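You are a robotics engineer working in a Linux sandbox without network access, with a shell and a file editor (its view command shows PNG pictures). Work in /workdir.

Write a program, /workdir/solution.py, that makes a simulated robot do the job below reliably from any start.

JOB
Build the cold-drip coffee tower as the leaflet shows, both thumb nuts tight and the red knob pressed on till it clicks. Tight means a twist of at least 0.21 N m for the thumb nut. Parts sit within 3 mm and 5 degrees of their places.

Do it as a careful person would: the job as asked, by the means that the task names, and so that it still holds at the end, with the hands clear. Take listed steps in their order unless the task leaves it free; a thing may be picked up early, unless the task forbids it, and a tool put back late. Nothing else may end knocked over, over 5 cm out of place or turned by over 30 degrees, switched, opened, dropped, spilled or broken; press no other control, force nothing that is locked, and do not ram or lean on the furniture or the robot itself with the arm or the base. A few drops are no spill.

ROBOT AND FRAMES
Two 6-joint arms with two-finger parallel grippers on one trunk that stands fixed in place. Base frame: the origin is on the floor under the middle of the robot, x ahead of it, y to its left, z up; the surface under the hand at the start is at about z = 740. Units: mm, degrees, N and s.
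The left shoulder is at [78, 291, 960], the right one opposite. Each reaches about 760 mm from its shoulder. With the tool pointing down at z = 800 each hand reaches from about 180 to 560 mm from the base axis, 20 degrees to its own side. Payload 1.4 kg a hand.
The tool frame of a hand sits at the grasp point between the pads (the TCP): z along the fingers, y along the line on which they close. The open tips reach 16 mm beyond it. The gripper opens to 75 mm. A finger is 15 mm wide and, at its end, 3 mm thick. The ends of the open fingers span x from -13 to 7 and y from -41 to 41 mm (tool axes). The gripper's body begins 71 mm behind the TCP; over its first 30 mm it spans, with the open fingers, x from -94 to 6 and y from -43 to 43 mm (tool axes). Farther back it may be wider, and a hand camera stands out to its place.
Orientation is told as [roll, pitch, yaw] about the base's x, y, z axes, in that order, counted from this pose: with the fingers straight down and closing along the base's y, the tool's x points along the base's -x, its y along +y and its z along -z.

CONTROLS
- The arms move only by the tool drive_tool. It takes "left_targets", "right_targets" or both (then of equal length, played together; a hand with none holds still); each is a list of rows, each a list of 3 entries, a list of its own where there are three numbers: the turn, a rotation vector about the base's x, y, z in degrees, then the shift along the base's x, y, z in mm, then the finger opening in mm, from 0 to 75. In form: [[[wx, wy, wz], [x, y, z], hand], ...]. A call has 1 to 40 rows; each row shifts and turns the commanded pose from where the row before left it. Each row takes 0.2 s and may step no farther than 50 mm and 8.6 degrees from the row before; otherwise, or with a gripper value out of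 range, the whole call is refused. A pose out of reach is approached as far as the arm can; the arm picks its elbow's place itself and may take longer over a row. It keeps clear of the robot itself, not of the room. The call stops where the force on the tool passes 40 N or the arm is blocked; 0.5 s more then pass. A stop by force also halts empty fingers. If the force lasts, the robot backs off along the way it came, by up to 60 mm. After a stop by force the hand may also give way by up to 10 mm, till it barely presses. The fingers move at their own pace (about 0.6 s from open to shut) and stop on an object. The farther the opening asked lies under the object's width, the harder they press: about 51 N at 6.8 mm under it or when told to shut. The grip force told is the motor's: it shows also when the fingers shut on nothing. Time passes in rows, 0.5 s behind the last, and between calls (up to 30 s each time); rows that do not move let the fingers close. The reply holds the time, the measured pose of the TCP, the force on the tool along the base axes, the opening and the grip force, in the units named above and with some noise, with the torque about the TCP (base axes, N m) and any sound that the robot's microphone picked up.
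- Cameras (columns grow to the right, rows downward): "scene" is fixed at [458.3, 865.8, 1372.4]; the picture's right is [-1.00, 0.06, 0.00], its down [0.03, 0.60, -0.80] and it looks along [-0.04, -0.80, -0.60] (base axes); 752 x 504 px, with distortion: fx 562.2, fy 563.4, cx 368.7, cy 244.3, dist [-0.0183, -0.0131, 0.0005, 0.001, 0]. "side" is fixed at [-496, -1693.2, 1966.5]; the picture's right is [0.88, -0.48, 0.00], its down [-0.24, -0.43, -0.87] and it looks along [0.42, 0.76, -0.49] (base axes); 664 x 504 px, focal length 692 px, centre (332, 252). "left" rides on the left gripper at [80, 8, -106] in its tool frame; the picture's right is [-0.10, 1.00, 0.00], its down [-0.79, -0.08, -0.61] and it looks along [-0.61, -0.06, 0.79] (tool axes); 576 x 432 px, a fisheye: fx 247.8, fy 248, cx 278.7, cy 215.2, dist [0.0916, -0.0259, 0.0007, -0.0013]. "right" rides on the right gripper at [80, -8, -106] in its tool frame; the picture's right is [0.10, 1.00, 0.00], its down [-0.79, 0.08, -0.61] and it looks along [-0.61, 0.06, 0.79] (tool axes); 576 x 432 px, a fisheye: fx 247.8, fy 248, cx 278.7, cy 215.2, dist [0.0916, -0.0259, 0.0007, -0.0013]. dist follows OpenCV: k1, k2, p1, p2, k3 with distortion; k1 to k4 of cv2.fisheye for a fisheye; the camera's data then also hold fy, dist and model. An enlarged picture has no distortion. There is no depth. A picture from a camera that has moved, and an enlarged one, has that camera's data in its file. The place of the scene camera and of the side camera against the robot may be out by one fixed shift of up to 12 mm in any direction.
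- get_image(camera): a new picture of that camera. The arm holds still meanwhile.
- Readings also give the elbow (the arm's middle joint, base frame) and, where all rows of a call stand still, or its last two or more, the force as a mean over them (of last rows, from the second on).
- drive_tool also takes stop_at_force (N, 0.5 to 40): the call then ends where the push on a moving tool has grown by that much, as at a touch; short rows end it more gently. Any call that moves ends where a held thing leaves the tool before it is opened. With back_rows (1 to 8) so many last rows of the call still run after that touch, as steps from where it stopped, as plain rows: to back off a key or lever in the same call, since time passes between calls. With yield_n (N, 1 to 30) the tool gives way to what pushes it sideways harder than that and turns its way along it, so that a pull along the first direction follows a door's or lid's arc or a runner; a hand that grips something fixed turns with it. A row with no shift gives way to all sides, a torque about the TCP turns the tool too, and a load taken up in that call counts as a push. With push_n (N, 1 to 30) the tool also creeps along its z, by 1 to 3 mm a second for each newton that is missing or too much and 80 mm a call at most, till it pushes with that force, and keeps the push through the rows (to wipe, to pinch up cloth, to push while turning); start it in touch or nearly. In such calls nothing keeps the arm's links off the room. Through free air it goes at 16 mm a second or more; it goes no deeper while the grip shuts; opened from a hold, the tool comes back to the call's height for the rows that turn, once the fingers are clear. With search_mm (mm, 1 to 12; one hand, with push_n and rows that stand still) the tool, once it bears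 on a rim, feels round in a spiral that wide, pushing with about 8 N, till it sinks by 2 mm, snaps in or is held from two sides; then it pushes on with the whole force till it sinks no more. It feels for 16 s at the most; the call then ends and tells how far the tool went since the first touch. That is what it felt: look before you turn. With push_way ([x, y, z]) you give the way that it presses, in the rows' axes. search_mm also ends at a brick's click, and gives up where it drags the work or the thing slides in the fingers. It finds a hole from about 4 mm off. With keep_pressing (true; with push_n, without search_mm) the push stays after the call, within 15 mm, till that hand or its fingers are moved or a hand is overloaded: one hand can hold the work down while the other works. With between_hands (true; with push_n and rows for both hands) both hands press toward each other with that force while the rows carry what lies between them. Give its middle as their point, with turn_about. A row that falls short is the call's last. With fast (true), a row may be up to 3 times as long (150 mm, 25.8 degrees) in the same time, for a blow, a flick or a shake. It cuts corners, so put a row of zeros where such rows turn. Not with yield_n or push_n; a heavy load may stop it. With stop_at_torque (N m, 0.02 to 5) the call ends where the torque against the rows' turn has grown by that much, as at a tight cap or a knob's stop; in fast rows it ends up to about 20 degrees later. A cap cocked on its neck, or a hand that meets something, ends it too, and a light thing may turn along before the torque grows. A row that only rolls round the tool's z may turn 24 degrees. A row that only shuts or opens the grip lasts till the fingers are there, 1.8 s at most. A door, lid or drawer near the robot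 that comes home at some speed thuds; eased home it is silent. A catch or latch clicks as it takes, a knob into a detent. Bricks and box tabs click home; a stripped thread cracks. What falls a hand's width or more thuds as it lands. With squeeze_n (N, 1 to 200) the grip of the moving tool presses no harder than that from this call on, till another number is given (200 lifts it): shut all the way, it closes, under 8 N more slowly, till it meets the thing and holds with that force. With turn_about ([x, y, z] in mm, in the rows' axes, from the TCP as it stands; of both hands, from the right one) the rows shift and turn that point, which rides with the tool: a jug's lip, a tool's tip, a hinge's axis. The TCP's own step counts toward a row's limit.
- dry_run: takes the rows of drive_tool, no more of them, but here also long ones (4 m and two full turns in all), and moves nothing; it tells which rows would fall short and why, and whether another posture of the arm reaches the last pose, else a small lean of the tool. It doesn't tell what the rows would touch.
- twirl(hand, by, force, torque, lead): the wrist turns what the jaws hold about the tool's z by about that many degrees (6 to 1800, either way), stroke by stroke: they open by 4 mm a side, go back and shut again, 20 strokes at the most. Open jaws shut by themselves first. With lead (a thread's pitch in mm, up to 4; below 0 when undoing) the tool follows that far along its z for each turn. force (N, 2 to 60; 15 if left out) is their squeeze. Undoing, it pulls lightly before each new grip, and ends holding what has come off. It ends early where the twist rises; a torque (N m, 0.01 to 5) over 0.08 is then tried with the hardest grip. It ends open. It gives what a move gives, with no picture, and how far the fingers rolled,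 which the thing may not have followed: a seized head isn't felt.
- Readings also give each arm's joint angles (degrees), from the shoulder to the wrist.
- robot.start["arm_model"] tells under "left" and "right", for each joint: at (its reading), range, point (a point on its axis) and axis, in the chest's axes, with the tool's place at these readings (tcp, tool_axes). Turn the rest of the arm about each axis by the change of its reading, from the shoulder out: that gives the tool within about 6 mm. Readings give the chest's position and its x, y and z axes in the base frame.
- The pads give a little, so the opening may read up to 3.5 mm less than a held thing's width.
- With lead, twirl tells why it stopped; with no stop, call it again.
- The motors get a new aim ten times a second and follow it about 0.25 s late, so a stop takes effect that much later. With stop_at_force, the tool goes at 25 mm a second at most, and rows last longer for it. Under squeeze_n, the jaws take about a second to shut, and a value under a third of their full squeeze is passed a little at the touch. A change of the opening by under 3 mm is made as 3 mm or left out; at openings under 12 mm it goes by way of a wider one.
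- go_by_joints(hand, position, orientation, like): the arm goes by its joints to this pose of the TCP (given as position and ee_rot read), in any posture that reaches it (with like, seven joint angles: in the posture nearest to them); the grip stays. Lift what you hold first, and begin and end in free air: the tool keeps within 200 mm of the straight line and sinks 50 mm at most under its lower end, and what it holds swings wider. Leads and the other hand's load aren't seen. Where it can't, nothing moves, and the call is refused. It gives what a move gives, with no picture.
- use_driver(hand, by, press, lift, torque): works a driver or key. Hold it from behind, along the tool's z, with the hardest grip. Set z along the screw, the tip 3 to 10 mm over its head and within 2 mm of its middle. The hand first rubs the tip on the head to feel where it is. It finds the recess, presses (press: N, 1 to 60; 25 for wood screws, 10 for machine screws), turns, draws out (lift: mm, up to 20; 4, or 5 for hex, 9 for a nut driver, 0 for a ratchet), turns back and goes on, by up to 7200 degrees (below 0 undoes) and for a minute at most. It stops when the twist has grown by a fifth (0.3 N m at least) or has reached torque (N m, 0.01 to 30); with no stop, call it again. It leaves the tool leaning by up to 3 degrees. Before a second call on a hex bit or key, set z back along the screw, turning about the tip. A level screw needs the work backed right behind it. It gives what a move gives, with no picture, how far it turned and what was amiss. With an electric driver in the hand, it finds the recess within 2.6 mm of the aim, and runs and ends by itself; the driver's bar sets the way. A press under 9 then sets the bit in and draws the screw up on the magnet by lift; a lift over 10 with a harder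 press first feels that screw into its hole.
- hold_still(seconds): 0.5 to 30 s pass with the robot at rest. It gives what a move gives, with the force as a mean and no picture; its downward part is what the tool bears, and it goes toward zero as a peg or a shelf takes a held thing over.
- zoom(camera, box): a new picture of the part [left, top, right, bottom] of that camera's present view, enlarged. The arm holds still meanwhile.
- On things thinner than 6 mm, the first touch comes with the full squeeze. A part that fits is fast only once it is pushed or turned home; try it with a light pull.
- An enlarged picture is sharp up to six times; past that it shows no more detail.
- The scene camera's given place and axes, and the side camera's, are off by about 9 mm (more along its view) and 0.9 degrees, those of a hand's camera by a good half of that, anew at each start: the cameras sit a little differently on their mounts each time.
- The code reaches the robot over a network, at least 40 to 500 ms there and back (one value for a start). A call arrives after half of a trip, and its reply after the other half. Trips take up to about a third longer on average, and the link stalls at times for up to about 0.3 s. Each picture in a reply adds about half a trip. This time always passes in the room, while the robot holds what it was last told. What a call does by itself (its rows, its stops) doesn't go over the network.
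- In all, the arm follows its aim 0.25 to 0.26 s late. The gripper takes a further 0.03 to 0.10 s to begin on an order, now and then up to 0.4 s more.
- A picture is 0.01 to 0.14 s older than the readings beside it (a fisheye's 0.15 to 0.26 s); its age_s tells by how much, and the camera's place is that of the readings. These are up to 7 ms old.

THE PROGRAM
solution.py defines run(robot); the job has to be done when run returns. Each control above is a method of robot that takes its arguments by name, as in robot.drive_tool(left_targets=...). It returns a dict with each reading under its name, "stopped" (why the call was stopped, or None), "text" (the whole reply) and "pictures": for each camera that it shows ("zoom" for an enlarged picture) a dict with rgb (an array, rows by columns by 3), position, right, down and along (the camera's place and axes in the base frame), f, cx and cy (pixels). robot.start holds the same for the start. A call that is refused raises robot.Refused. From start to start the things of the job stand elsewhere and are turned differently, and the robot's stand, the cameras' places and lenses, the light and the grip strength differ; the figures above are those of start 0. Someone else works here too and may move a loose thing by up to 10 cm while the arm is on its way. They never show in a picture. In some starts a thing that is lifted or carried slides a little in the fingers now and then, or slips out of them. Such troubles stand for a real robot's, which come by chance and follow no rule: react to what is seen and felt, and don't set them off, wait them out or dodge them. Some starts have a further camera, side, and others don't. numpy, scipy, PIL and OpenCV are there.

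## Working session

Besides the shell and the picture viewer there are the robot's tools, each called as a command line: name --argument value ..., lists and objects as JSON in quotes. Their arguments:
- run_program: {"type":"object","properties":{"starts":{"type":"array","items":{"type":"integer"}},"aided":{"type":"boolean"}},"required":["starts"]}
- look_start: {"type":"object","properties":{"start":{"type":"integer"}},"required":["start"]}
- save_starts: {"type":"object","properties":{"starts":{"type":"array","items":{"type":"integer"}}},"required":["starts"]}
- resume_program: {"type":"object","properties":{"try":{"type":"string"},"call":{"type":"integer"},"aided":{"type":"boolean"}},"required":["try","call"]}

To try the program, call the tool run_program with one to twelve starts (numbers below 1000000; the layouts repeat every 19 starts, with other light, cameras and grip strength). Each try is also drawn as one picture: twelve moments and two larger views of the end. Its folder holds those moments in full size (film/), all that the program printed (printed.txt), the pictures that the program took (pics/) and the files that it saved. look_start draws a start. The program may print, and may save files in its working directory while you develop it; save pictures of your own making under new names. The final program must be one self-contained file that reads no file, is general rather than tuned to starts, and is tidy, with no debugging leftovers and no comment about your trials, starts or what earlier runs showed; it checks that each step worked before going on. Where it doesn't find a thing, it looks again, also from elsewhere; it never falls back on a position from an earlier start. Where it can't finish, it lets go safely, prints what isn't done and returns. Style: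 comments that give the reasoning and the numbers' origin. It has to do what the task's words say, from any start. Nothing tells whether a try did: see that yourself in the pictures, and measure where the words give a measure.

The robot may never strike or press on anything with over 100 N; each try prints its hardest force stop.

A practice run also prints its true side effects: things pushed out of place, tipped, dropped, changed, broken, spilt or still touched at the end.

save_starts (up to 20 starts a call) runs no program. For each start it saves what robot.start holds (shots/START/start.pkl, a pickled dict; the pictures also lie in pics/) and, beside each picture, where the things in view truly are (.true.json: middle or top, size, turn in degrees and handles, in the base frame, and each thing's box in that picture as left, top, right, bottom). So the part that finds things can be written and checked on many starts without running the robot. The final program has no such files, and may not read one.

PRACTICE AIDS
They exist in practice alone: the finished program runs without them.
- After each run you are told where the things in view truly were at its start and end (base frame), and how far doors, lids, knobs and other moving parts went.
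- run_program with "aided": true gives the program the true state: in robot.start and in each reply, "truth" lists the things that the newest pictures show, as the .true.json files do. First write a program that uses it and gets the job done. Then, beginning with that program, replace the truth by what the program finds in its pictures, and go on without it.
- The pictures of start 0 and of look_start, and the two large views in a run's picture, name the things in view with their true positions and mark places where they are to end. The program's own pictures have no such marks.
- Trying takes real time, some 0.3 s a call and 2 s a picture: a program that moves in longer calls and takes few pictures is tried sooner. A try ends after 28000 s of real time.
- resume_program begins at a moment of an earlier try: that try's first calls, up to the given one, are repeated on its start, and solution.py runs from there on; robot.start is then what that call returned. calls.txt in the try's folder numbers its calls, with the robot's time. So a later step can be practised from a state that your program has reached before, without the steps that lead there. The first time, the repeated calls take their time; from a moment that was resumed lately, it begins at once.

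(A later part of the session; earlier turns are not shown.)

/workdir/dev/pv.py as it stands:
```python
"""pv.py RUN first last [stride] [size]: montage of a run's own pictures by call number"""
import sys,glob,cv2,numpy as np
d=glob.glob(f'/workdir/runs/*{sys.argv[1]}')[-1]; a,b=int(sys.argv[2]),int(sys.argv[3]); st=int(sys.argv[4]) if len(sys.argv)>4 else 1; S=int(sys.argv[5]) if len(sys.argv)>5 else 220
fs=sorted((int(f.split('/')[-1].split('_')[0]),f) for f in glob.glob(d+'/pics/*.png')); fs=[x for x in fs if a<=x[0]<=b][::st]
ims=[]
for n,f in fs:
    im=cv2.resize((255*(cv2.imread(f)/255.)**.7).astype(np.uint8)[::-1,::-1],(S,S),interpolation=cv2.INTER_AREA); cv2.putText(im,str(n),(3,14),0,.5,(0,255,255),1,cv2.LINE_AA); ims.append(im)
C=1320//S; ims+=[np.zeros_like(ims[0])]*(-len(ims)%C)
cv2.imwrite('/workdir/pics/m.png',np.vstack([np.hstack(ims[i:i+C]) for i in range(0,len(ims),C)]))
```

```bash
cd /workdir; cat dev/src/20_shapes.py dev/src/70_plan.py
```

```text
# ---------------------------------------------------------------------------
# The things of the job. Sizes were measured in close-up pictures; each part's
# origin is the middle of its foot.
# ---------------------------------------------------------------------------

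class Shape:
    """What a part looks like (circles, lines), what it hides (solids) and the room it takes."""

    def __init__(self, tubes=(), circles=(), lines=(), slab=None, rounding=0, feet=0, glass=(), leans=(0, 90, 180)):
        self.tubes = [Tube(*tube) for tube in tubes]
        self.circles, self.lines, self.solids = list(circles), list(lines), list(self.tubes)
        self.slab, self.rounding = slab, rounding
        self.walls = self.tubes + [Tube(*tube) for tube in glass]
        self.leans = (0,) if slab else leans        # how it can come to rest, free or against something
        self.waist = max(self.walls, key=lambda wall: wall.radius * (wall.z1 - wall.z0), default=None)
        balls = [wall.balls() for wall in self.walls]
        if slab:
            x, y, z = np.divide(slab, (2, 2, 1)) - rounding
            self.corners = np.array(rectangle(-x, x, -y, y, feet + rounding, z))
            self.solids.append(Hull(self.corners))
            balls.append([(u, v, slab[2] - 2, 2) for u in np.linspace(2 - slab[0] / 2, slab[0] / 2 - 2, slab[0] // 10)
                          for v in np.linspace(2 - slab[1] / 2, slab[1] / 2 - 2, slab[1] // 10 + 1)])
        self.balls = np.vstack(balls) if balls else np.zeros((0, 4))
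        self.height = max([wall.z1 for wall in self.walls] + [slab[2] if slab else 0])
        self.radius = max(np.hypot(self.balls[:, 0], self.balls[:, 1]) + self.balls[:, 3], default=0)
        self.extent = np.hypot(self.radius, self.height / 2) + 2

    def resting(self, lean):
        """The pose in which the part rests with its waist over the origin and its axis leaning toward x."""
        if lean == 0:
            return np.eye(4)
        R = rot((0, lean, 0))
        lowest = min(R[2] @ (wall.radius, 0, z) for wall in self.walls for z in (wall.z0, wall.z1))
        return pose((-R[0, 2] * self.waist.middle, 0, -lowest), R)

    def slab_lines(self, eye):
        """A sharp slab shows all its level edges; a rounded one only its outline."""
        for i in range(8 if self.slab else 0):
            a, b = self.corners[i], self.corners[i // 4 * 4 + (i + 1) % 4]
            outward = unit(np.cross(b - a, eye - a))
            sides = (self.corners - a) @ outward
            if not self.rounding or min(sides.max(), -sides.min()) < 1e-6:
                yield np.array([a, b]) - np.sign(sides.sum()) * self.rounding * outward

    def edges(self, eye, step):
        """Points about step mm apart on the edges that the eye sees, and their directions."""
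        points, ways = [], []
        for radius, z, *x in self.circles:
            count = int(max(10, 2 * np.pi * radius / step))
            points.append(ring(radius, z, *x, count=count))
            ways.append(np.cross((0, 0, 1), ring(1, 0, count=count)))
        for a, b in [*self.lines, *self.slab_lines(eye), *(line for tube in self.tubes for line in tube.outline(eye))]:
            way = np.subtract(b, a)
            count = int(max(2, np.linalg.norm(way) / step))
            points.append(a + np.outer((np.arange(count) + 0.5) / count, way))
            ways.append(np.tile(unit(way), (count, 1)))
        points, ways = np.vstack(points), np.vstack(ways)
        seen = ~self.hides(points, eye, -0.15)
        return points[seen], ways[seen]

    def hides(self, points, eye, swell):
        hidden = np.zeros(len(points), bool)
        for solid in self.solids:
            hidden |= solid.hides(points, eye, swell)
        return hidden


def cap(spigot, bore):
    """A 56 mm flange on a 7 mm spigot, with 1 mm chamfers: shower disc, collar and lid."""
    return Shape(tubes=[(bore, 28, 7, 16), (bore + 1, 27, 16, 17), (bore, spigot, 0, 7)],
                 circles=[(28, 7), (28, 16), (27, 17), (bore + 1, 17), (bore, 16), (spigot, 0.7)])


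def vessel(neck, shoulder, height, band, leans, circles=()):
    """Clear glass shows faintly and hides nothing; the cameras go mostly by its coloured band."""
    radius, low, high = band
    return Shape(tubes=[(radius - 0.1, radius, low + 0.8, high - 0.8)],
                 circles=[(radius, low), (radius, high), *circles],
                 glass=[(neck - 3, neck, 0, shoulder), (25, 28, shoulder, height)], leans=leans)


def spacer(height):
    return Shape(tubes=[(4.5, 9, 0, height)], leans=(0, 90),
                 circles=[(radius, z) for radius in (9, 4.9) for z in (0.3, height - 0.3)])


SLAB, ROD, ROD_TOP = 18, 62, 224        # the base: its slab's top, rods from the middle, their top
LEAFLET_TOP = (170, 243)            # an A3 sheet leans back this far and stands this high
RACK_SLOTS = {"valve": 100, "short 1": 50, "short 2": 0, "long 1": -50, "long 2": -100}

# Polished rods mirror their surroundings at the very edge, so 8 mm ones look 7.6 mm thick.
SHAPES = {
    "base": Shape(slab=(170, 100, SLAB), rounding=2.5, feet=2,
                  tubes=[(29.6, 32.5, SLAB - 1, SLAB + 3.5)] + [(0, 3.8, SLAB, ROD_TOP - 1, x) for x in (-ROD, ROD)],
                  circles=[(radius, SLAB + z) for radius in (29.6, 32.5) for z in (0, 3.8)]
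                  + [(2.8, ROD_TOP, x) for x in (-ROD, ROD)]),
    "shelf": Shape(slab=(160, 56, 12), circles=[(19.7, 12), (4.4, 12, -ROD), (4.4, 12, ROD)]),
    "long": spacer(100),
    "short": spacer(70),
    "carafe": vessel(28, 5, 74, (28.1, 39, 57.5), (0, 55, 72, 90, 180), [(28, 74), (25.5, 74), (25.5, 3.5)]),
    "cup": vessel(19.2, 26, 66, (28.4, 54, 64), (0, 52, 70, 90, 180)),
    "reservoir": vessel(14.4, 24, 78, (28.4, 64, 76), (0, 58, 74, 90, 180)),
    "mesh": Shape(tubes=[(0, 24, 0, 3), (0, 3, 3, 18), (0, 6.5, 18, 27.5)],
                  circles=[(24, 0.2), (24, 3), (20, 3), (6.5, 18), (6, 28)], leans=(0, 125.5, 180)),
    "disc": cap(24.4, 3),
    "collar": cap(19.2, 15),
    "lid": cap(24.4, 4.6),
    "nut": Shape(tubes=[(4.5, 14, 4, 14), (4.5, 8.6, 0, 4)], circles=[(14, 14), (14, 4), (4.5, 14), (8.6, 0)]),
    "valve": Shape(tubes=[(0, 3.8, 0, 97)], circles=[(2.8, 98)], leans=(0, 90)),
    "knob": Shape(tubes=[(0, 12, 0, 13), (0, 11, 13, 14)], circles=[(12, 0), (12, 13), (11, 14)]),
    "rack": Shape(slab=(250, 64, 10), circles=[(11, 35, RACK_SLOTS["valve"])],      # a socket and four pegs
                  tubes=[(5, 11, 10, 35, x) if name == "valve" else (0, 3.5, 10, 30, x)
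                         for name, x in RACK_SLOTS.items()]),
    "leaflet": Shape(lines=[((0, y, 2), (LEAFLET_TOP[0], y, LEAFLET_TOP[1])) for y in (-210, 210)]),
}

# The leaflet's order, with each part's place on the base: x along the rods' line and the height of its
# foot. Its gates are the things that it has to pass, with the height at which the foot meets each.
Step = collections.namedtuple("Step", "x foot gates")
RODS = [("base", ROD_TOP)]
SHOULDERS = [("base", 212.5)]       # under their threads the rods get thicker, and a shelf's sharp holes catch there
STEPS = {
    "long 2": Step(ROD, SLAB, RODS),
    "long 1": Step(-ROD, SLAB, RODS),
    "carafe": Step(0, SLAB, [("base", 125), ("base", 22)]),       # at 125 the hand comes between the rods
    "shelf 1": Step(0, 118, RODS + SHOULDERS),
    "cup": Step(0, 104, [("shelf 1", 130)]),
    "mesh": Step(0, 133, [("cup", 170)]),
    "short 2": Step(ROD, 130, RODS),
    "short 1": Step(-ROD, 130, RODS),
    "disc": Step(0, 163, [("cup", 170)]),
    "shelf 2": Step(0, 200, RODS + SHOULDERS),
    "collar": Step(0, 205, [("shelf 2", 212)]),
    "nut 1": Step(ROD, 212, RODS),
    "nut 2": Step(-ROD, 212, RODS),
    "reservoir": Step(0, 198, [("collar", 222)]),
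    "valve": Step(0, 202, [("reservoir", 276), ("reservoir", 225)]),
    "lid": Step(0, 269, [("valve", 300), ("reservoir", 276)]),
    "knob": Step(0, 290.2, [("valve", 300)]),
}

# A finger's outline as its own camera sees it, in tool axes with y counted outward from the pad.
FINGER_OUTLINE = [(-48.5, 2.2, -32), (-36.9, 1.3, -20), (-17.5, 0, 1.4), (-4.8, 0, 15.4),
                  (5.5, 0, 15.4), (5.9, 2.7, 16), (6, 7.6, -11.6), (6.1, 12.6, -24)]


def fingers_shape(opening):
    outlines = [(np.array(FINGER_OUTLINE) + (0, opening / 2, 0)) * (1, side, 1) for side in (1, -1)]
    return Shape(lines=[line for outline in outlines for line in itertools.pairwise(outline)])


# The hand in tool axes, from the task's figures and from pictures by the other hand.
# A finger's rows give z, its back edge's x and its thickness; its front edge is at x = 6.
FINGER = [(16, -5, 3), (0, -19, 6), (-12, -31, 8), (-24, -43, 13), (-35, -57, 19), (-47, -92, 25), (-62, -95, 26)]
HOUSING = [Hull(rectangle(-95, 7, -46, 46, -57, -82)),
           Hull(np.vstack([ring(31, z, -44, 8) for z in (-80, -195)])),     # motors
           Hull(rectangle(-95, -70, -17, 17, -80, -107))]
CAMERA_MOUNT = [Hull(rectangle(-15, 75, -14, 14, -110, -124)), Hull(rectangle(70, 104, -24, 24, -98, -132))]
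FINGER_HULLS = {side: [Hull([corner for z, back, thick in rows
                             for corner in rectangle(back, 6, 0, side * thick, z)])
                       for rows in (FINGER[:3], FINGER[2:5], FINGER[4:])] for side in (1, -1)}


def hand_solids(opening, camera=True):
    """The hand's convex pieces, each with its shift along the tool's y."""
    return ([(hull, side * opening / 2) for side, hulls in FINGER_HULLS.items() for hull in hulls]
            + [(hull, 0) for hull in HOUSING + CAMERA_MOUNT * camera])


@functools.cache
def skin_of(hull, step):
    return np.pad(hull.skin(step), ((0, 0), (0, 1)))


def hand_balls(opening, step=14):
    """Points all over the hand, as balls without size."""
    return np.vstack([skin_of(hull, step) + (0, y, 0, 0) for hull, y in hand_solids(opening)])


def hand_gap(opening, balls):
    """The least gap between the hand and balls that are given in its tool axes."""
    return min((hull.distance(balls[:, :3] - (0, y, 0)) - balls[:, 3]).min(initial=60)
               for hull, y in hand_solids(opening))
# ---------------------------------------------------------------------------
# Choosing arm and grip
# ---------------------------------------------------------------------------

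class Grip(collections.namedtuple("Grip", "tilt tip pad width offset turn", defaults=((0, 0), None))):
    """A way to hold a standing part between level jaws.

    The fingertips are tip mm over its foot and the pad point (tool axes) is on its axis, or
    offset from it along and across the heading. A turn ties the heading to the part's own.
    """

    def tool(self, part, heading):
        R = attitude(heading, self.tilt)
        place = part[:3, 3] + rot((0, 0, heading)) @ (*self.offset, 0) - R @ self.pad
        place[2] = part[2, 3] + self.tip - min(R[2] @ (6, 0, 16), R[2] @ (-5, 0, 16))
        return pose(place, R)

    def lifted(self, T, height):
        """The tool pose T, so much higher. A hand that leans back rises along its fingers, away from the robot."""
        return shifted(T, height * T[:3, 2] / T[2, 2]) if self.tilt < 0 else raised(T, height)

    def headings(self, part):
        if self.turn is None:
            return np.arange(-135, 136, 15)
        return wrapped(yaw_of(part) + self.turn + np.array([0, 180]))


def grips(tilts, *rest):
    return [Grip(tilt, *rest) for tilt in tilts]


# Grips in order of preference. Tilting the hand lengthens its reach, and the camera under it sets
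# the limit. A long spacer needs 65 degrees for the hand to pass beside the rod; at 27 the hand just
# fits between the rods over a shelf; a nut is turned about the upright hand's axis.
TIPS, PADS = (1.5, 0, 12), (-3, 0, 3)       # pad points for flat parts and for tall ones
GRIPS = {
    "long": grips((68, 74), 73, PADS, 18),
    "short": grips((45, 35, 55, 25, 68), 45, PADS, 18),
    "carafe": grips((25, 15), 60, PADS, 56),
    "cup": grips((45, 55, 35), 44, PADS, 56),
    "reservoir": grips((45, 55, 35, 25), 52, PADS, 56),
    "mesh": grips((24, 32), 19, TIPS, 13),
    "disc": grips((35, 42), 8.5, TIPS, 56),
    "collar": grips((30, 40, 15), 8.5, TIPS, 56),
    "lid": grips((32, 42), 8.5, TIPS, 56),
    "valve": grips((45, 55, 35), 77, (-1, 0, 7), 8),
    "knob": grips((25, 35, 42), 3, TIPS, 24),
    "nut": grips((0,), 4.5, (0, 0, 12), 28),
    "shelf": grips((27,), 2.5, TIPS, 56, (0, 0), 0),
}
# Further grips that only serve to bring a part within reach: flat ones for far parts, and ones that
# lean back for parts close to the robot. A shelf can also be held between its middle hole and one end.
ANY_TILT = (20, 5, 42, 48, -10, -22)
FETCH = {
    "long": grips((50, 35, 20), 73, PADS, 18),
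    "carafe": grips((40, 55, 65, 0, -15), 55, PADS, 56),
    "cup": grips((20, 5, 65, -15), 44, PADS, 56),
    "reservoir": grips((10, 65, -15), 52, PADS, 56),
    "mesh": grips((45, 10, 55, -10, -22), 19, TIPS, 13),
    "disc": grips(ANY_TILT, 8.5, TIPS, 56),
    "collar": grips(ANY_TILT, 8.5, TIPS, 56),
    "lid": grips(ANY_TILT, 8.5, TIPS, 56),
    "knob": grips(ANY_TILT, 3, TIPS, 24),
    "nut": grips(ANY_TILT, 4.5, TIPS, 28),
    "shelf": grips(ANY_TILT, 2.5, TIPS, 56, (0, 0), 0) + grips((42,), 2.5, TIPS, 56, (-40, 0), 0)
    + [Grip(tilt, 2.5, TIPS, 62, (0, side * 49), 90) for tilt in ANY_TILT for side in (1, -1)],
}


def usual_grips(body):
    return GRIPS[body.kind] + FETCH.get(body.kind, [])


def fallen_grips(body):
    """Grips across the waist of a part that lies or stands on its head, with the fingertips 7 mm past its middle."""
    waist, lean = body.shape.waist, lean_of(body.pose())
    middle = carry(body.shape.resting(lean), (0, 0, waist.middle))[2]
    return grips((*ANY_TILT, 32), max(middle - 7, 1), TIPS, 2 * waist.radius, (0, 0), None if lean > 160 else 0)


Plan = collections.namedtuple("Plan", "score arm grip take give")       # take and give are headings
STANDOFF = 65       # mm along its fingers from which one hand closes in on the other


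def gaping(grip):
    """The opening with which to come down over a part: 9 mm a side, where the gripper has as much."""
    return min(OPEN, grip.width + 18)


def stance(room, grip, part, rise, opening, headings=None):
    """The best heading from which to hold a part at this pose and on its way up by rise, with its score.

    Gaps count up to 14 mm. The lowest pose is rated 4 mm up, as the fingertips are meant to come that
    close to what the part stands on. The highest needs 7 mm, as the hand gets there before it has looked.
    Postures near a joint's limit or with a bent wrist count less.
    """
    arm, options = room.arm, []
    heights = np.linspace(4, rise, int(rise / 35) + 2)
    for heading in headings or grip.headings(part):
        poses = [grip.lifted(grip.tool(part, heading), height) for height in heights]
        angles = np.array([arm.solve(T) for T in (poses[0], poses[-1])])
        leeway = min(map(arm.leeway, angles))
        if leeway > 2:
            ease = -30 / leeway - np.abs(angles[:, 4]).max() / 25 - np.abs(angles[:, 5]).max() / 90
            options.append((ease, heading, poses))
    best = (-np.inf, None)
    for ease, heading, poses in sorted(options, key=lambda option: -option[0]):
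        if ease + 14 < best[0]:
            break
        gaps = []
        for T in poses:
            gaps.append(min(room.clearance(T, opening), 14))
            if gaps[-1] < (7 if T is poses[-1] else 0.5):
                break
        else:
            best = max(best, (ease + (np.mean(gaps) + min(gaps)) / 2, heading))
    return best


def lift_of(body, grip):
    """How far over its grip the hand waits, and lifts the part: the fingertips clear its top by 25 mm."""
    top = 2 * (body.middle() - body.footing()[:3, 3])[2] if body.fallen() else body.shape.height
    return max(top - grip.tip, 10) + 25


class Planner:
    """Rates the ways to take one part from pose to pose, with the other arm thought out of the way."""

    def __init__(self, cell, body):
        self.cell, self.body, self.known = cell, body, {}
        self.rooms = [Room(arm, [body], alone=True) for arm in cell.arms]

    def stance(self, room, grip, part, rise):
        key = (room.arm.side, grip, part.tobytes(), rise)
            opening = grip.width + 6 if rise else gaping(grip)
            self.known[key] = stance(room, grip, part, rise or lift_of(self.body, grip), opening)

    def best(self, start, goal, rise=None):
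        """The best plan, or None. A rise is given for a place on the tower, and limits the grips."""
        plans, choice = [], GRIPS[self.body.kind] if rise else usual_grips(self.body)
        for room, (rank, grip) in itertools.product(self.rooms, enumerate(choice)):
            taking, take = self.stance(room, grip, start, None)
            if take is not None:
                giving, give = self.stance(room, grip, goal, rise)
                if give is not None:
                    crossing = max(0, -room.arm.sign * start[1, 3], -room.arm.sign * goal[1, 3]) / 100
                    plans.append(Plan(taking + giving - 0.3 * rank - crossing, room.arm, grip, take, give))
        return max(plans, key=lambda plan: plan.score, default=None)


def second_holds(grip, in_hand, body):
    """How the other hand can take a part that is held so: as score, grip and its tool pose in the part's axes."""
    holds, own = [], hand_balls(grip.width, 6)
    for (rank, other), spin in itertools.product(enumerate(usual_grips(body)), range(0, 360, 15)):
        hold = other.tool(np.eye(4), spin)
        T, gaps = in_hand @ hold, [8]
        # The other hand comes in open, and this one leaves open, each along its own fingers.
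        for coming, leaving in ((0, 0), (12, 0), (30, 0), (0, 1), (0, 12), (0, 30)):
            between_hands = inverse(T @ pose((0, 0, -coming))) @ pose((0, 0, -leaving))
            balls = carry_balls(between_hands, hand_balls(grip.width + 8, 6) if leaving else own)
            gaps.append(hand_gap(other.width if leaving else gaping(other), balls))
            if gaps[-1] < 2:
                break
        else:
            holds.append((min(gaps) - 0.2 * rank, other, hold))
    return sorted(holds, key=lambda each: -each[0])[:25]


def meeting(giver):
    """A low place over free ground for both hands to meet: the giver's tool pose, the taker's grip and its hold."""
    cell, body, taker = giver.cell, giver.held, giver.cell.other(giver)
    holds, options = second_holds(giver.grip, body.relative(), body), []
    draws = cell.chance.uniform((380, -150, 850, -110, 10, -110), (540, 150, 1020, 0, 110, 110), (500, 6))
    for x, y, z, heading, tilt, roll in draws:
        T = pose((x, y, z), attitude(giver.sign * heading, tilt) @ rot((0, 0, roll)))
        leeway = giver.leeway(giver.solve(T))
        if leeway > 10 and tower_gap(cell.site, T[:2, 3]) > 40:
            for score, grip, hold in holds:
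                least = min(leeway, taker.leeway(taker.chain.angles(T @ body.relative() @ hold)[0]))
                if least > 12:
                    options.append((score - 60 / least - z / 60, T, grip, hold))
    for _, T, grip, hold in sorted(options, key=lambda option: -option[0])[:300]:
        taking = T @ body.relative() @ hold
        rooms = [Room(arm, [body], alone=True) for arm in (giver, taker)]
        rooms[0].balls = np.vstack([rooms[0].balls, taker.chain.balls(taker.chain.angles(taking)[0])])
        if all(room.rate([at, at @ pose((0, 0, -STANDOFF))]) > 15 for room, at in zip(rooms, (T, taking))):
            return T, grip, hold
    raise Trouble(f"the hands find no way to pass the {body.kind}")


def tower_gap(site, points):
    """How far points of the table lie outside the ground that the tower and the low hands round it need."""
    return slab_distance((190, 150), site, points + (20, 0))


def free_spots(cell, body, near, avoid):
    """Poses on the top with room for the body and the fingers round it, roomy ones by the point near first.

    None is on the tower's ground, or within 20 mm of the base at a pose in avoid.
    """
    grid = np.stack(np.meshgrid(np.arange(240, 581, 20.0), np.arange(-460, 461, 20.0)), axis=-1).reshape(-1, 2)
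    others = [other for other in cell.things()
              if other is not body and other.parent is None and other.kind != "leaflet"]
    spots = []
    for yaw in (90, 60, 120, 30, 150, 0) if body.shape.slab else (0,):
        points = grid[:, None] + carry(upright(0, 0, yaw), body.shape.balls[:, :3])[:, :2]
        room = np.min([other.distance(points).min(axis=1) for other in others], axis=0)
        free = (room > 14) & (tower_gap(cell.site, points) > 10).all(axis=1) & cell.on_top(points, 20).all(axis=1)
        for T in avoid:
            free &= (slab_distance(SHAPES["base"].slab, T, points) > 20).all(axis=1)
        cost = np.linalg.norm((grid - near) / (1, 1.5), axis=1) - 3 * np.minimum(room, 45)
        spots += [(cost[i], upright(*grid[i], yaw)) for i in np.flatnonzero(free)]
    return [T for _, T in sorted(spots, key=lambda spot: spot[0])]


def fetch_plan(planner, avoid, finish):
    """A plan and a goal to bring the body to a free spot; finish, if given, has to find a plan from there."""
    start, rated = planner.body.pose(), []
    near = (420, 0 if finish else np.clip(start[1, 3], -200, 200))
    for order, goal in enumerate(free_spots(planner.cell, planner.body, near, avoid)[:300]):
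        onward = finish(goal) if finish else Plan(0, *[None] * 4)
        plan = onward and planner.best(start, goal)
        if plan:
            rated.append((plan.score + onward.score - 0.1 * order, plan, goal))
            if len(rated) == 8:
                break
    return max(rated, key=lambda each: each[0], default=(0, None, None))[1:]


def base_way(cell):
    """Poses that take the base to its site, turning it early or late so as to meet the fewest parts.

    Returns them, and the parts that have to give way first.
    """
    start, options = cell.bodies["base"].pose(), []
    turn = wrapped(yaw_of(cell.site) - yaw_of(start), 180)
    share = np.linspace(0, 1, int(max(gap(start, cell.site)[0] / 8, abs(turn) / 3)) + 2)
    for first, last in ((0, 1), (0.4, 1), (0, 0.6), (0.8, 1)):
        way = [upright(*(start + s * (cell.site - start))[:2, 3],
                       yaw_of(start) + turn * np.clip((s - first) / (last - first), 0, 1)) for s in share]
        cost, parts = 0, []
        for body in cell.things():
            if body.parent is None and body.kind != "base":
                points = carry(body.pose(), np.linspace((0, -210, 0), (0, 210, 0)) if body.kind == "leaflet"
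                               else body.shape.balls[:, :3])[:, :2]
                gaps = [slab_distance(SHAPES["base"].slab, T, points).min() for T in way]
                shortfall = min(14, gaps[0] - 1) - min(gaps)
                if body.kind in ("leaflet", "rack"):
                    cost += max(shortfall, 0)
                elif shortfall > 0 or tower_gap(cell.site, points).min() <= 0:
                    cost, parts = cost + 1, parts + [body]
        options.append((cost, way, parts))
    return min(options, key=lambda option: option[0])[1:]


def rod_holds(cell, way):
    """Per arm, the tool poses that hold one of the base's rods all along its way, or None.

    The base is too heavy for one hand and would swivel in it. The rods are held above its centre
    of gravity, and they turn between the pads, so each hand may keep to its own best heading.
    """
    base, options = cell.bodies["base"], []
    checks = [*range(0, len(way) - 1, 4), len(way) - 1]
    for arm in cell.arms:
        x = ROD * arm.sign * np.sign(way[-1][1, 0])
        rods, room = [T @ pose((x, 0, 0)) for T in way], Room(arm, [base], alone=True)
        others, rated = room.balls, []
        for tilt, first, last in itertools.product((60, 45, 75), (0, -25, 25), (0, -20, 20)):
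            poses = [Grip(tilt, 180, PADS, 8).tool(rod, arm.bearing(rod[:3, 3]) + bend)
                     for rod, bend in zip(rods, np.linspace(first, last, len(rods)))]
            gaps = [25]
            for i in checks:
                balls = base.balls(way[i])
                room.balls = np.vstack([others, balls[np.abs(base.shape.balls[:, 0] - x) > 1]])
                gaps.append(room.rate([poses[i]], 30))
                if gaps[-1] < 5:
                    break
            else:
                rated.append((min(gaps) - (abs(first) + abs(last) + abs(tilt - 60)) / 10, poses))
        options.append(sorted(rated, key=lambda each: -each[0]))
    left, right = cell.arms
    for (_, lefts), (_, rights) in sorted(itertools.product(*options), key=lambda pair: -pair[0][0] - pair[1][0]):
        if all(ball_gap(left.balls(lefts[i], 30), right.balls(rights[i], 30)) > 5 for i in checks):
            return {left: lefts, right: rights}
    return None
```

```bash
cd /workdir; python3 dev/pv.py 044_start1007 215 300 1 165; cp pics/m.png pics/m1.png; python3 dev/pv.py 044_start1007 630 700 1 165
```

```text
(no output)
```

View /workdir/pics/m1.png

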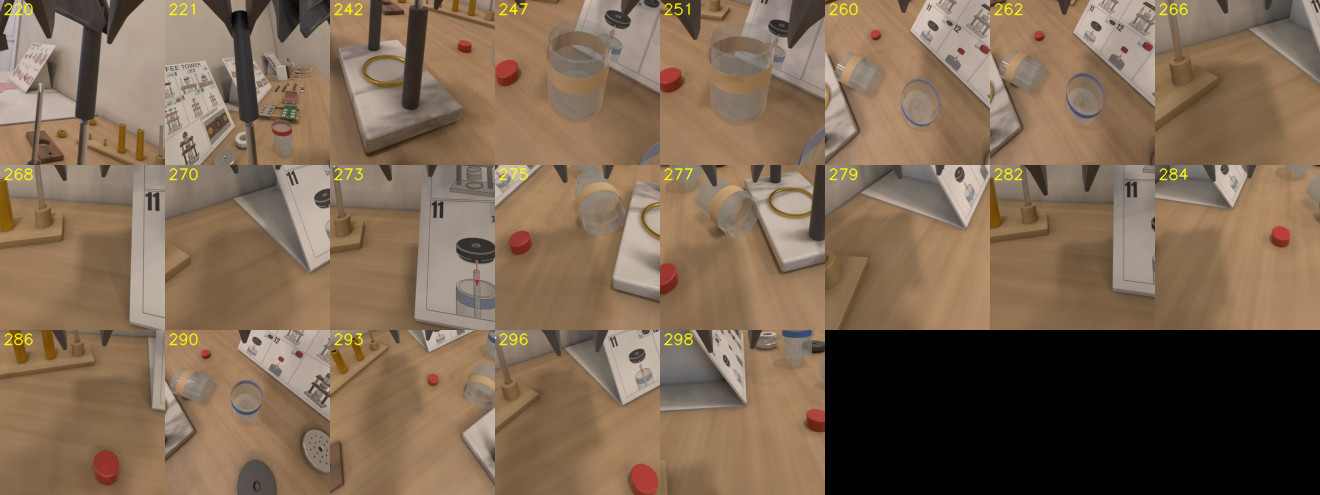

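View /workdir/pics/m.png

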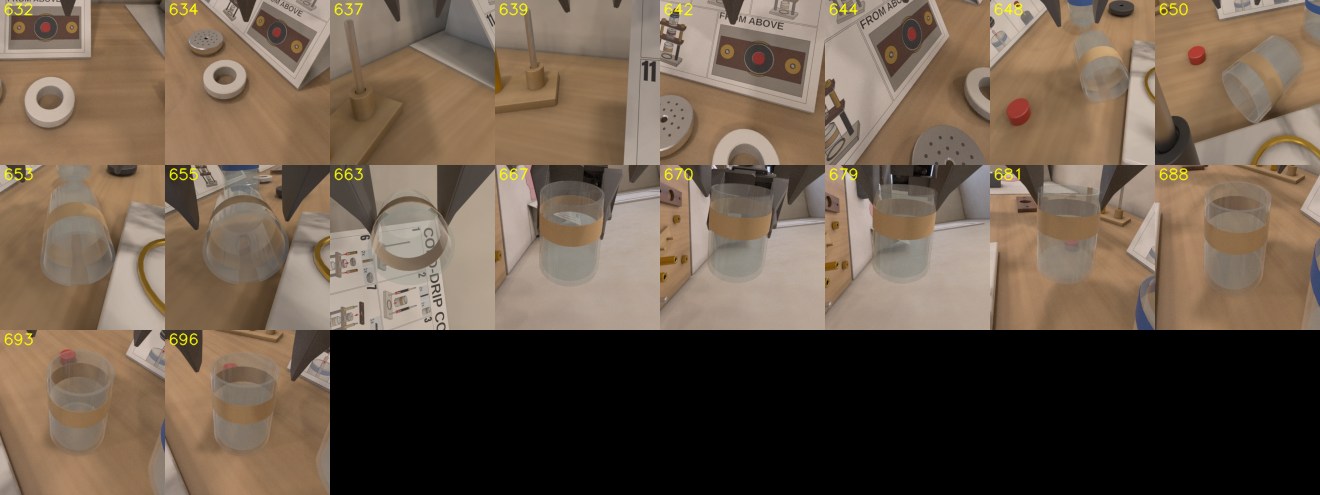

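```bash
cd /workdir; cat dev/sol_drop.py dev/sol_run.py dev/build.py dev/ed.py; ls dev | tr '\n' ' '; cat dev/devtools.py 2>/dev/null | head -150
```

```text
import sys,os; sys.path.insert(0,'/workdir/dev')
from hooks import *
LISTS={10:['nut 1','short 1','collar','cup','nut 2'],3:['knob','mesh','long 1','lid','valve'],5:['disc','carafe','shelf 1','reservoir','knob'],7:['collar','nut 1','short 2','mesh','valve']}
def drop(cell,name,lean,rng):
    body=cell.bodies[name]
    plan=Planner(cell,body).best(body.pose(),body.pose())
    take(plan.arm,body,plan.grip,plan.take); arm=plan.arm; room=Room(arm,[body],alone=True); best=None
    for _ in range(6000):
        x,y,z,heading,tilt,roll=rng.uniform((330,-250,800,-110,10,-110),(540,250,900,110,110,110))
        T=pose((x,y,z),attitude(heading,tilt)@rot((0,0,roll))); B=T@body.relative()
        if lean_of(B)>lean and arm.leeway(arm.solve(T))>8:
            d=min(o.distance(B[None,:2,3])[0] for o in cell.things() if o is not body and o.kind!='leaflet')
            if (best is None or d>best[0]) and cell.on_top(B[:2,3],60) and room.clearance(T,75,body.balls(body.relative()))>15: best=(d,T)
    bring(arm,best[1]); log('dropping',name,body.middle(),lean_of(body.pose()),best[0])
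    arm.held=None; arm.jaws(75); body.lose(); cell.call('hold_still',seconds=1)
def run(robot):
    start=int(os.getcwd().split('start')[-1]); rng=np.random.default_rng(start)
    def job(robot):
        cell=Cell(robot); survey(cell); G['verbose']=1
        cell.site=cell.bodies['base'].pose()
        for name in LISTS[start]:
            try: drop(cell,name,15 if name.startswith('shelf') else 95 if name.split()[0] in('nut','collar','disc','lid','knob') else 60,rng)
            except Trouble as e: lib.log('TROUBLE',name,'drop',e)
            for i in range(3):
                checkpoint(cell,name)
                try: tidy(cell,name); lib.log('DONE',name,cell.bodies[name].middle()); break
                except Trouble as e: lib.log('TROUBLE',name,e)
            else:
                if any(a.held for a in cell.arms): return
                b=cell.bodies[name]; b.put(None,upright(900,900),ON_TABLE)
    lib.run=job
    dev_run(robot,raw=True)
import sys; sys.path.insert(0,'/workdir/dev')
from hooks import *
def run(robot):
    dev_run(robot,raw=True)
"""build.py: dev/lib.py (with log lines);  build.py final: also solution.py without them"""
import glob,sys,re
src=''.join(open(f).read().rstrip()+'\n\n\n' for f in sorted(glob.glob('/workdir/dev/src/*.py'))).rstrip()+'\n'
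open('/workdir/dev/lib.py','w').write('log=checkpoint=lambda *a:None; G={}\n'+src)
if len(sys.argv)>1:
    out=[l for l in src.split('\n') if not re.match(r'\s*log\(',l) and not l.endswith('# dev')]
    open('/workdir/solution.py','w').write('\n'.join(out))
def sub(f,a,b):
    import glob
    p=glob.glob(f'/workdir/dev/src/{f}*')[0]; s=open(p).read(); assert s.count(a)==1,(f,s.count(a),a); open(p,'w').write(s.replace(a,b))
def cut(f,a,b,new):
    """replace from marker a up to (not including) marker b (None = end of file)"""
    import glob
    p=glob.glob(f'/workdir/dev/src/{f}*')[0]; s=open(p).read(); assert s.count(a)==1,(f,s.count(a),a); i=s.index(a); j=len(s) if b is None else s.index(b,i+1)
    open(p,'w').write(s[:i]+new+s[j:])
__pycache__ build.py c0.py cal0.pkl d1.py d2.py dim8.py dims.py dims2.py dims3.py dims4.py dims5.py dims6.py dims7.py ed.py endpics.py f1.py ft.py g1.py hooks.py k0.py lay0.pkl lay1.pkl lay10.pkl lay11.pkl lay12.pkl lay13.pkl lay14.pkl lay15.pkl lay16.pkl lay17.pkl lay18.pkl lay2.pkl lay3.pkl lay4.pkl lay5.pkl lay6.pkl lay7.pkl lay8.pkl lay9.pkl lg.sh lib.py log.txt m1.py m2.py m3.py m4.py mock.py mon.sh mont.py mv.py o1.py o2.py o3.py p1.py p2.py p3.py p4.py p5.py pv.py q1.py q10.py q11.py q12.py q13.py q14.py q15.py q16.py q17.py q18.py q19.py q2.py q3.py q4.py q5.py q6.py q7.py q8.py q9.py rp.py rs.py sol_drop.py sol_run.py sol_steps.py sol_v1.py src src_ctx10 src_ctx11 src_ctx6 src_ctx8 src_ctx9 sv.py t1.py tr.py v0.py 
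```

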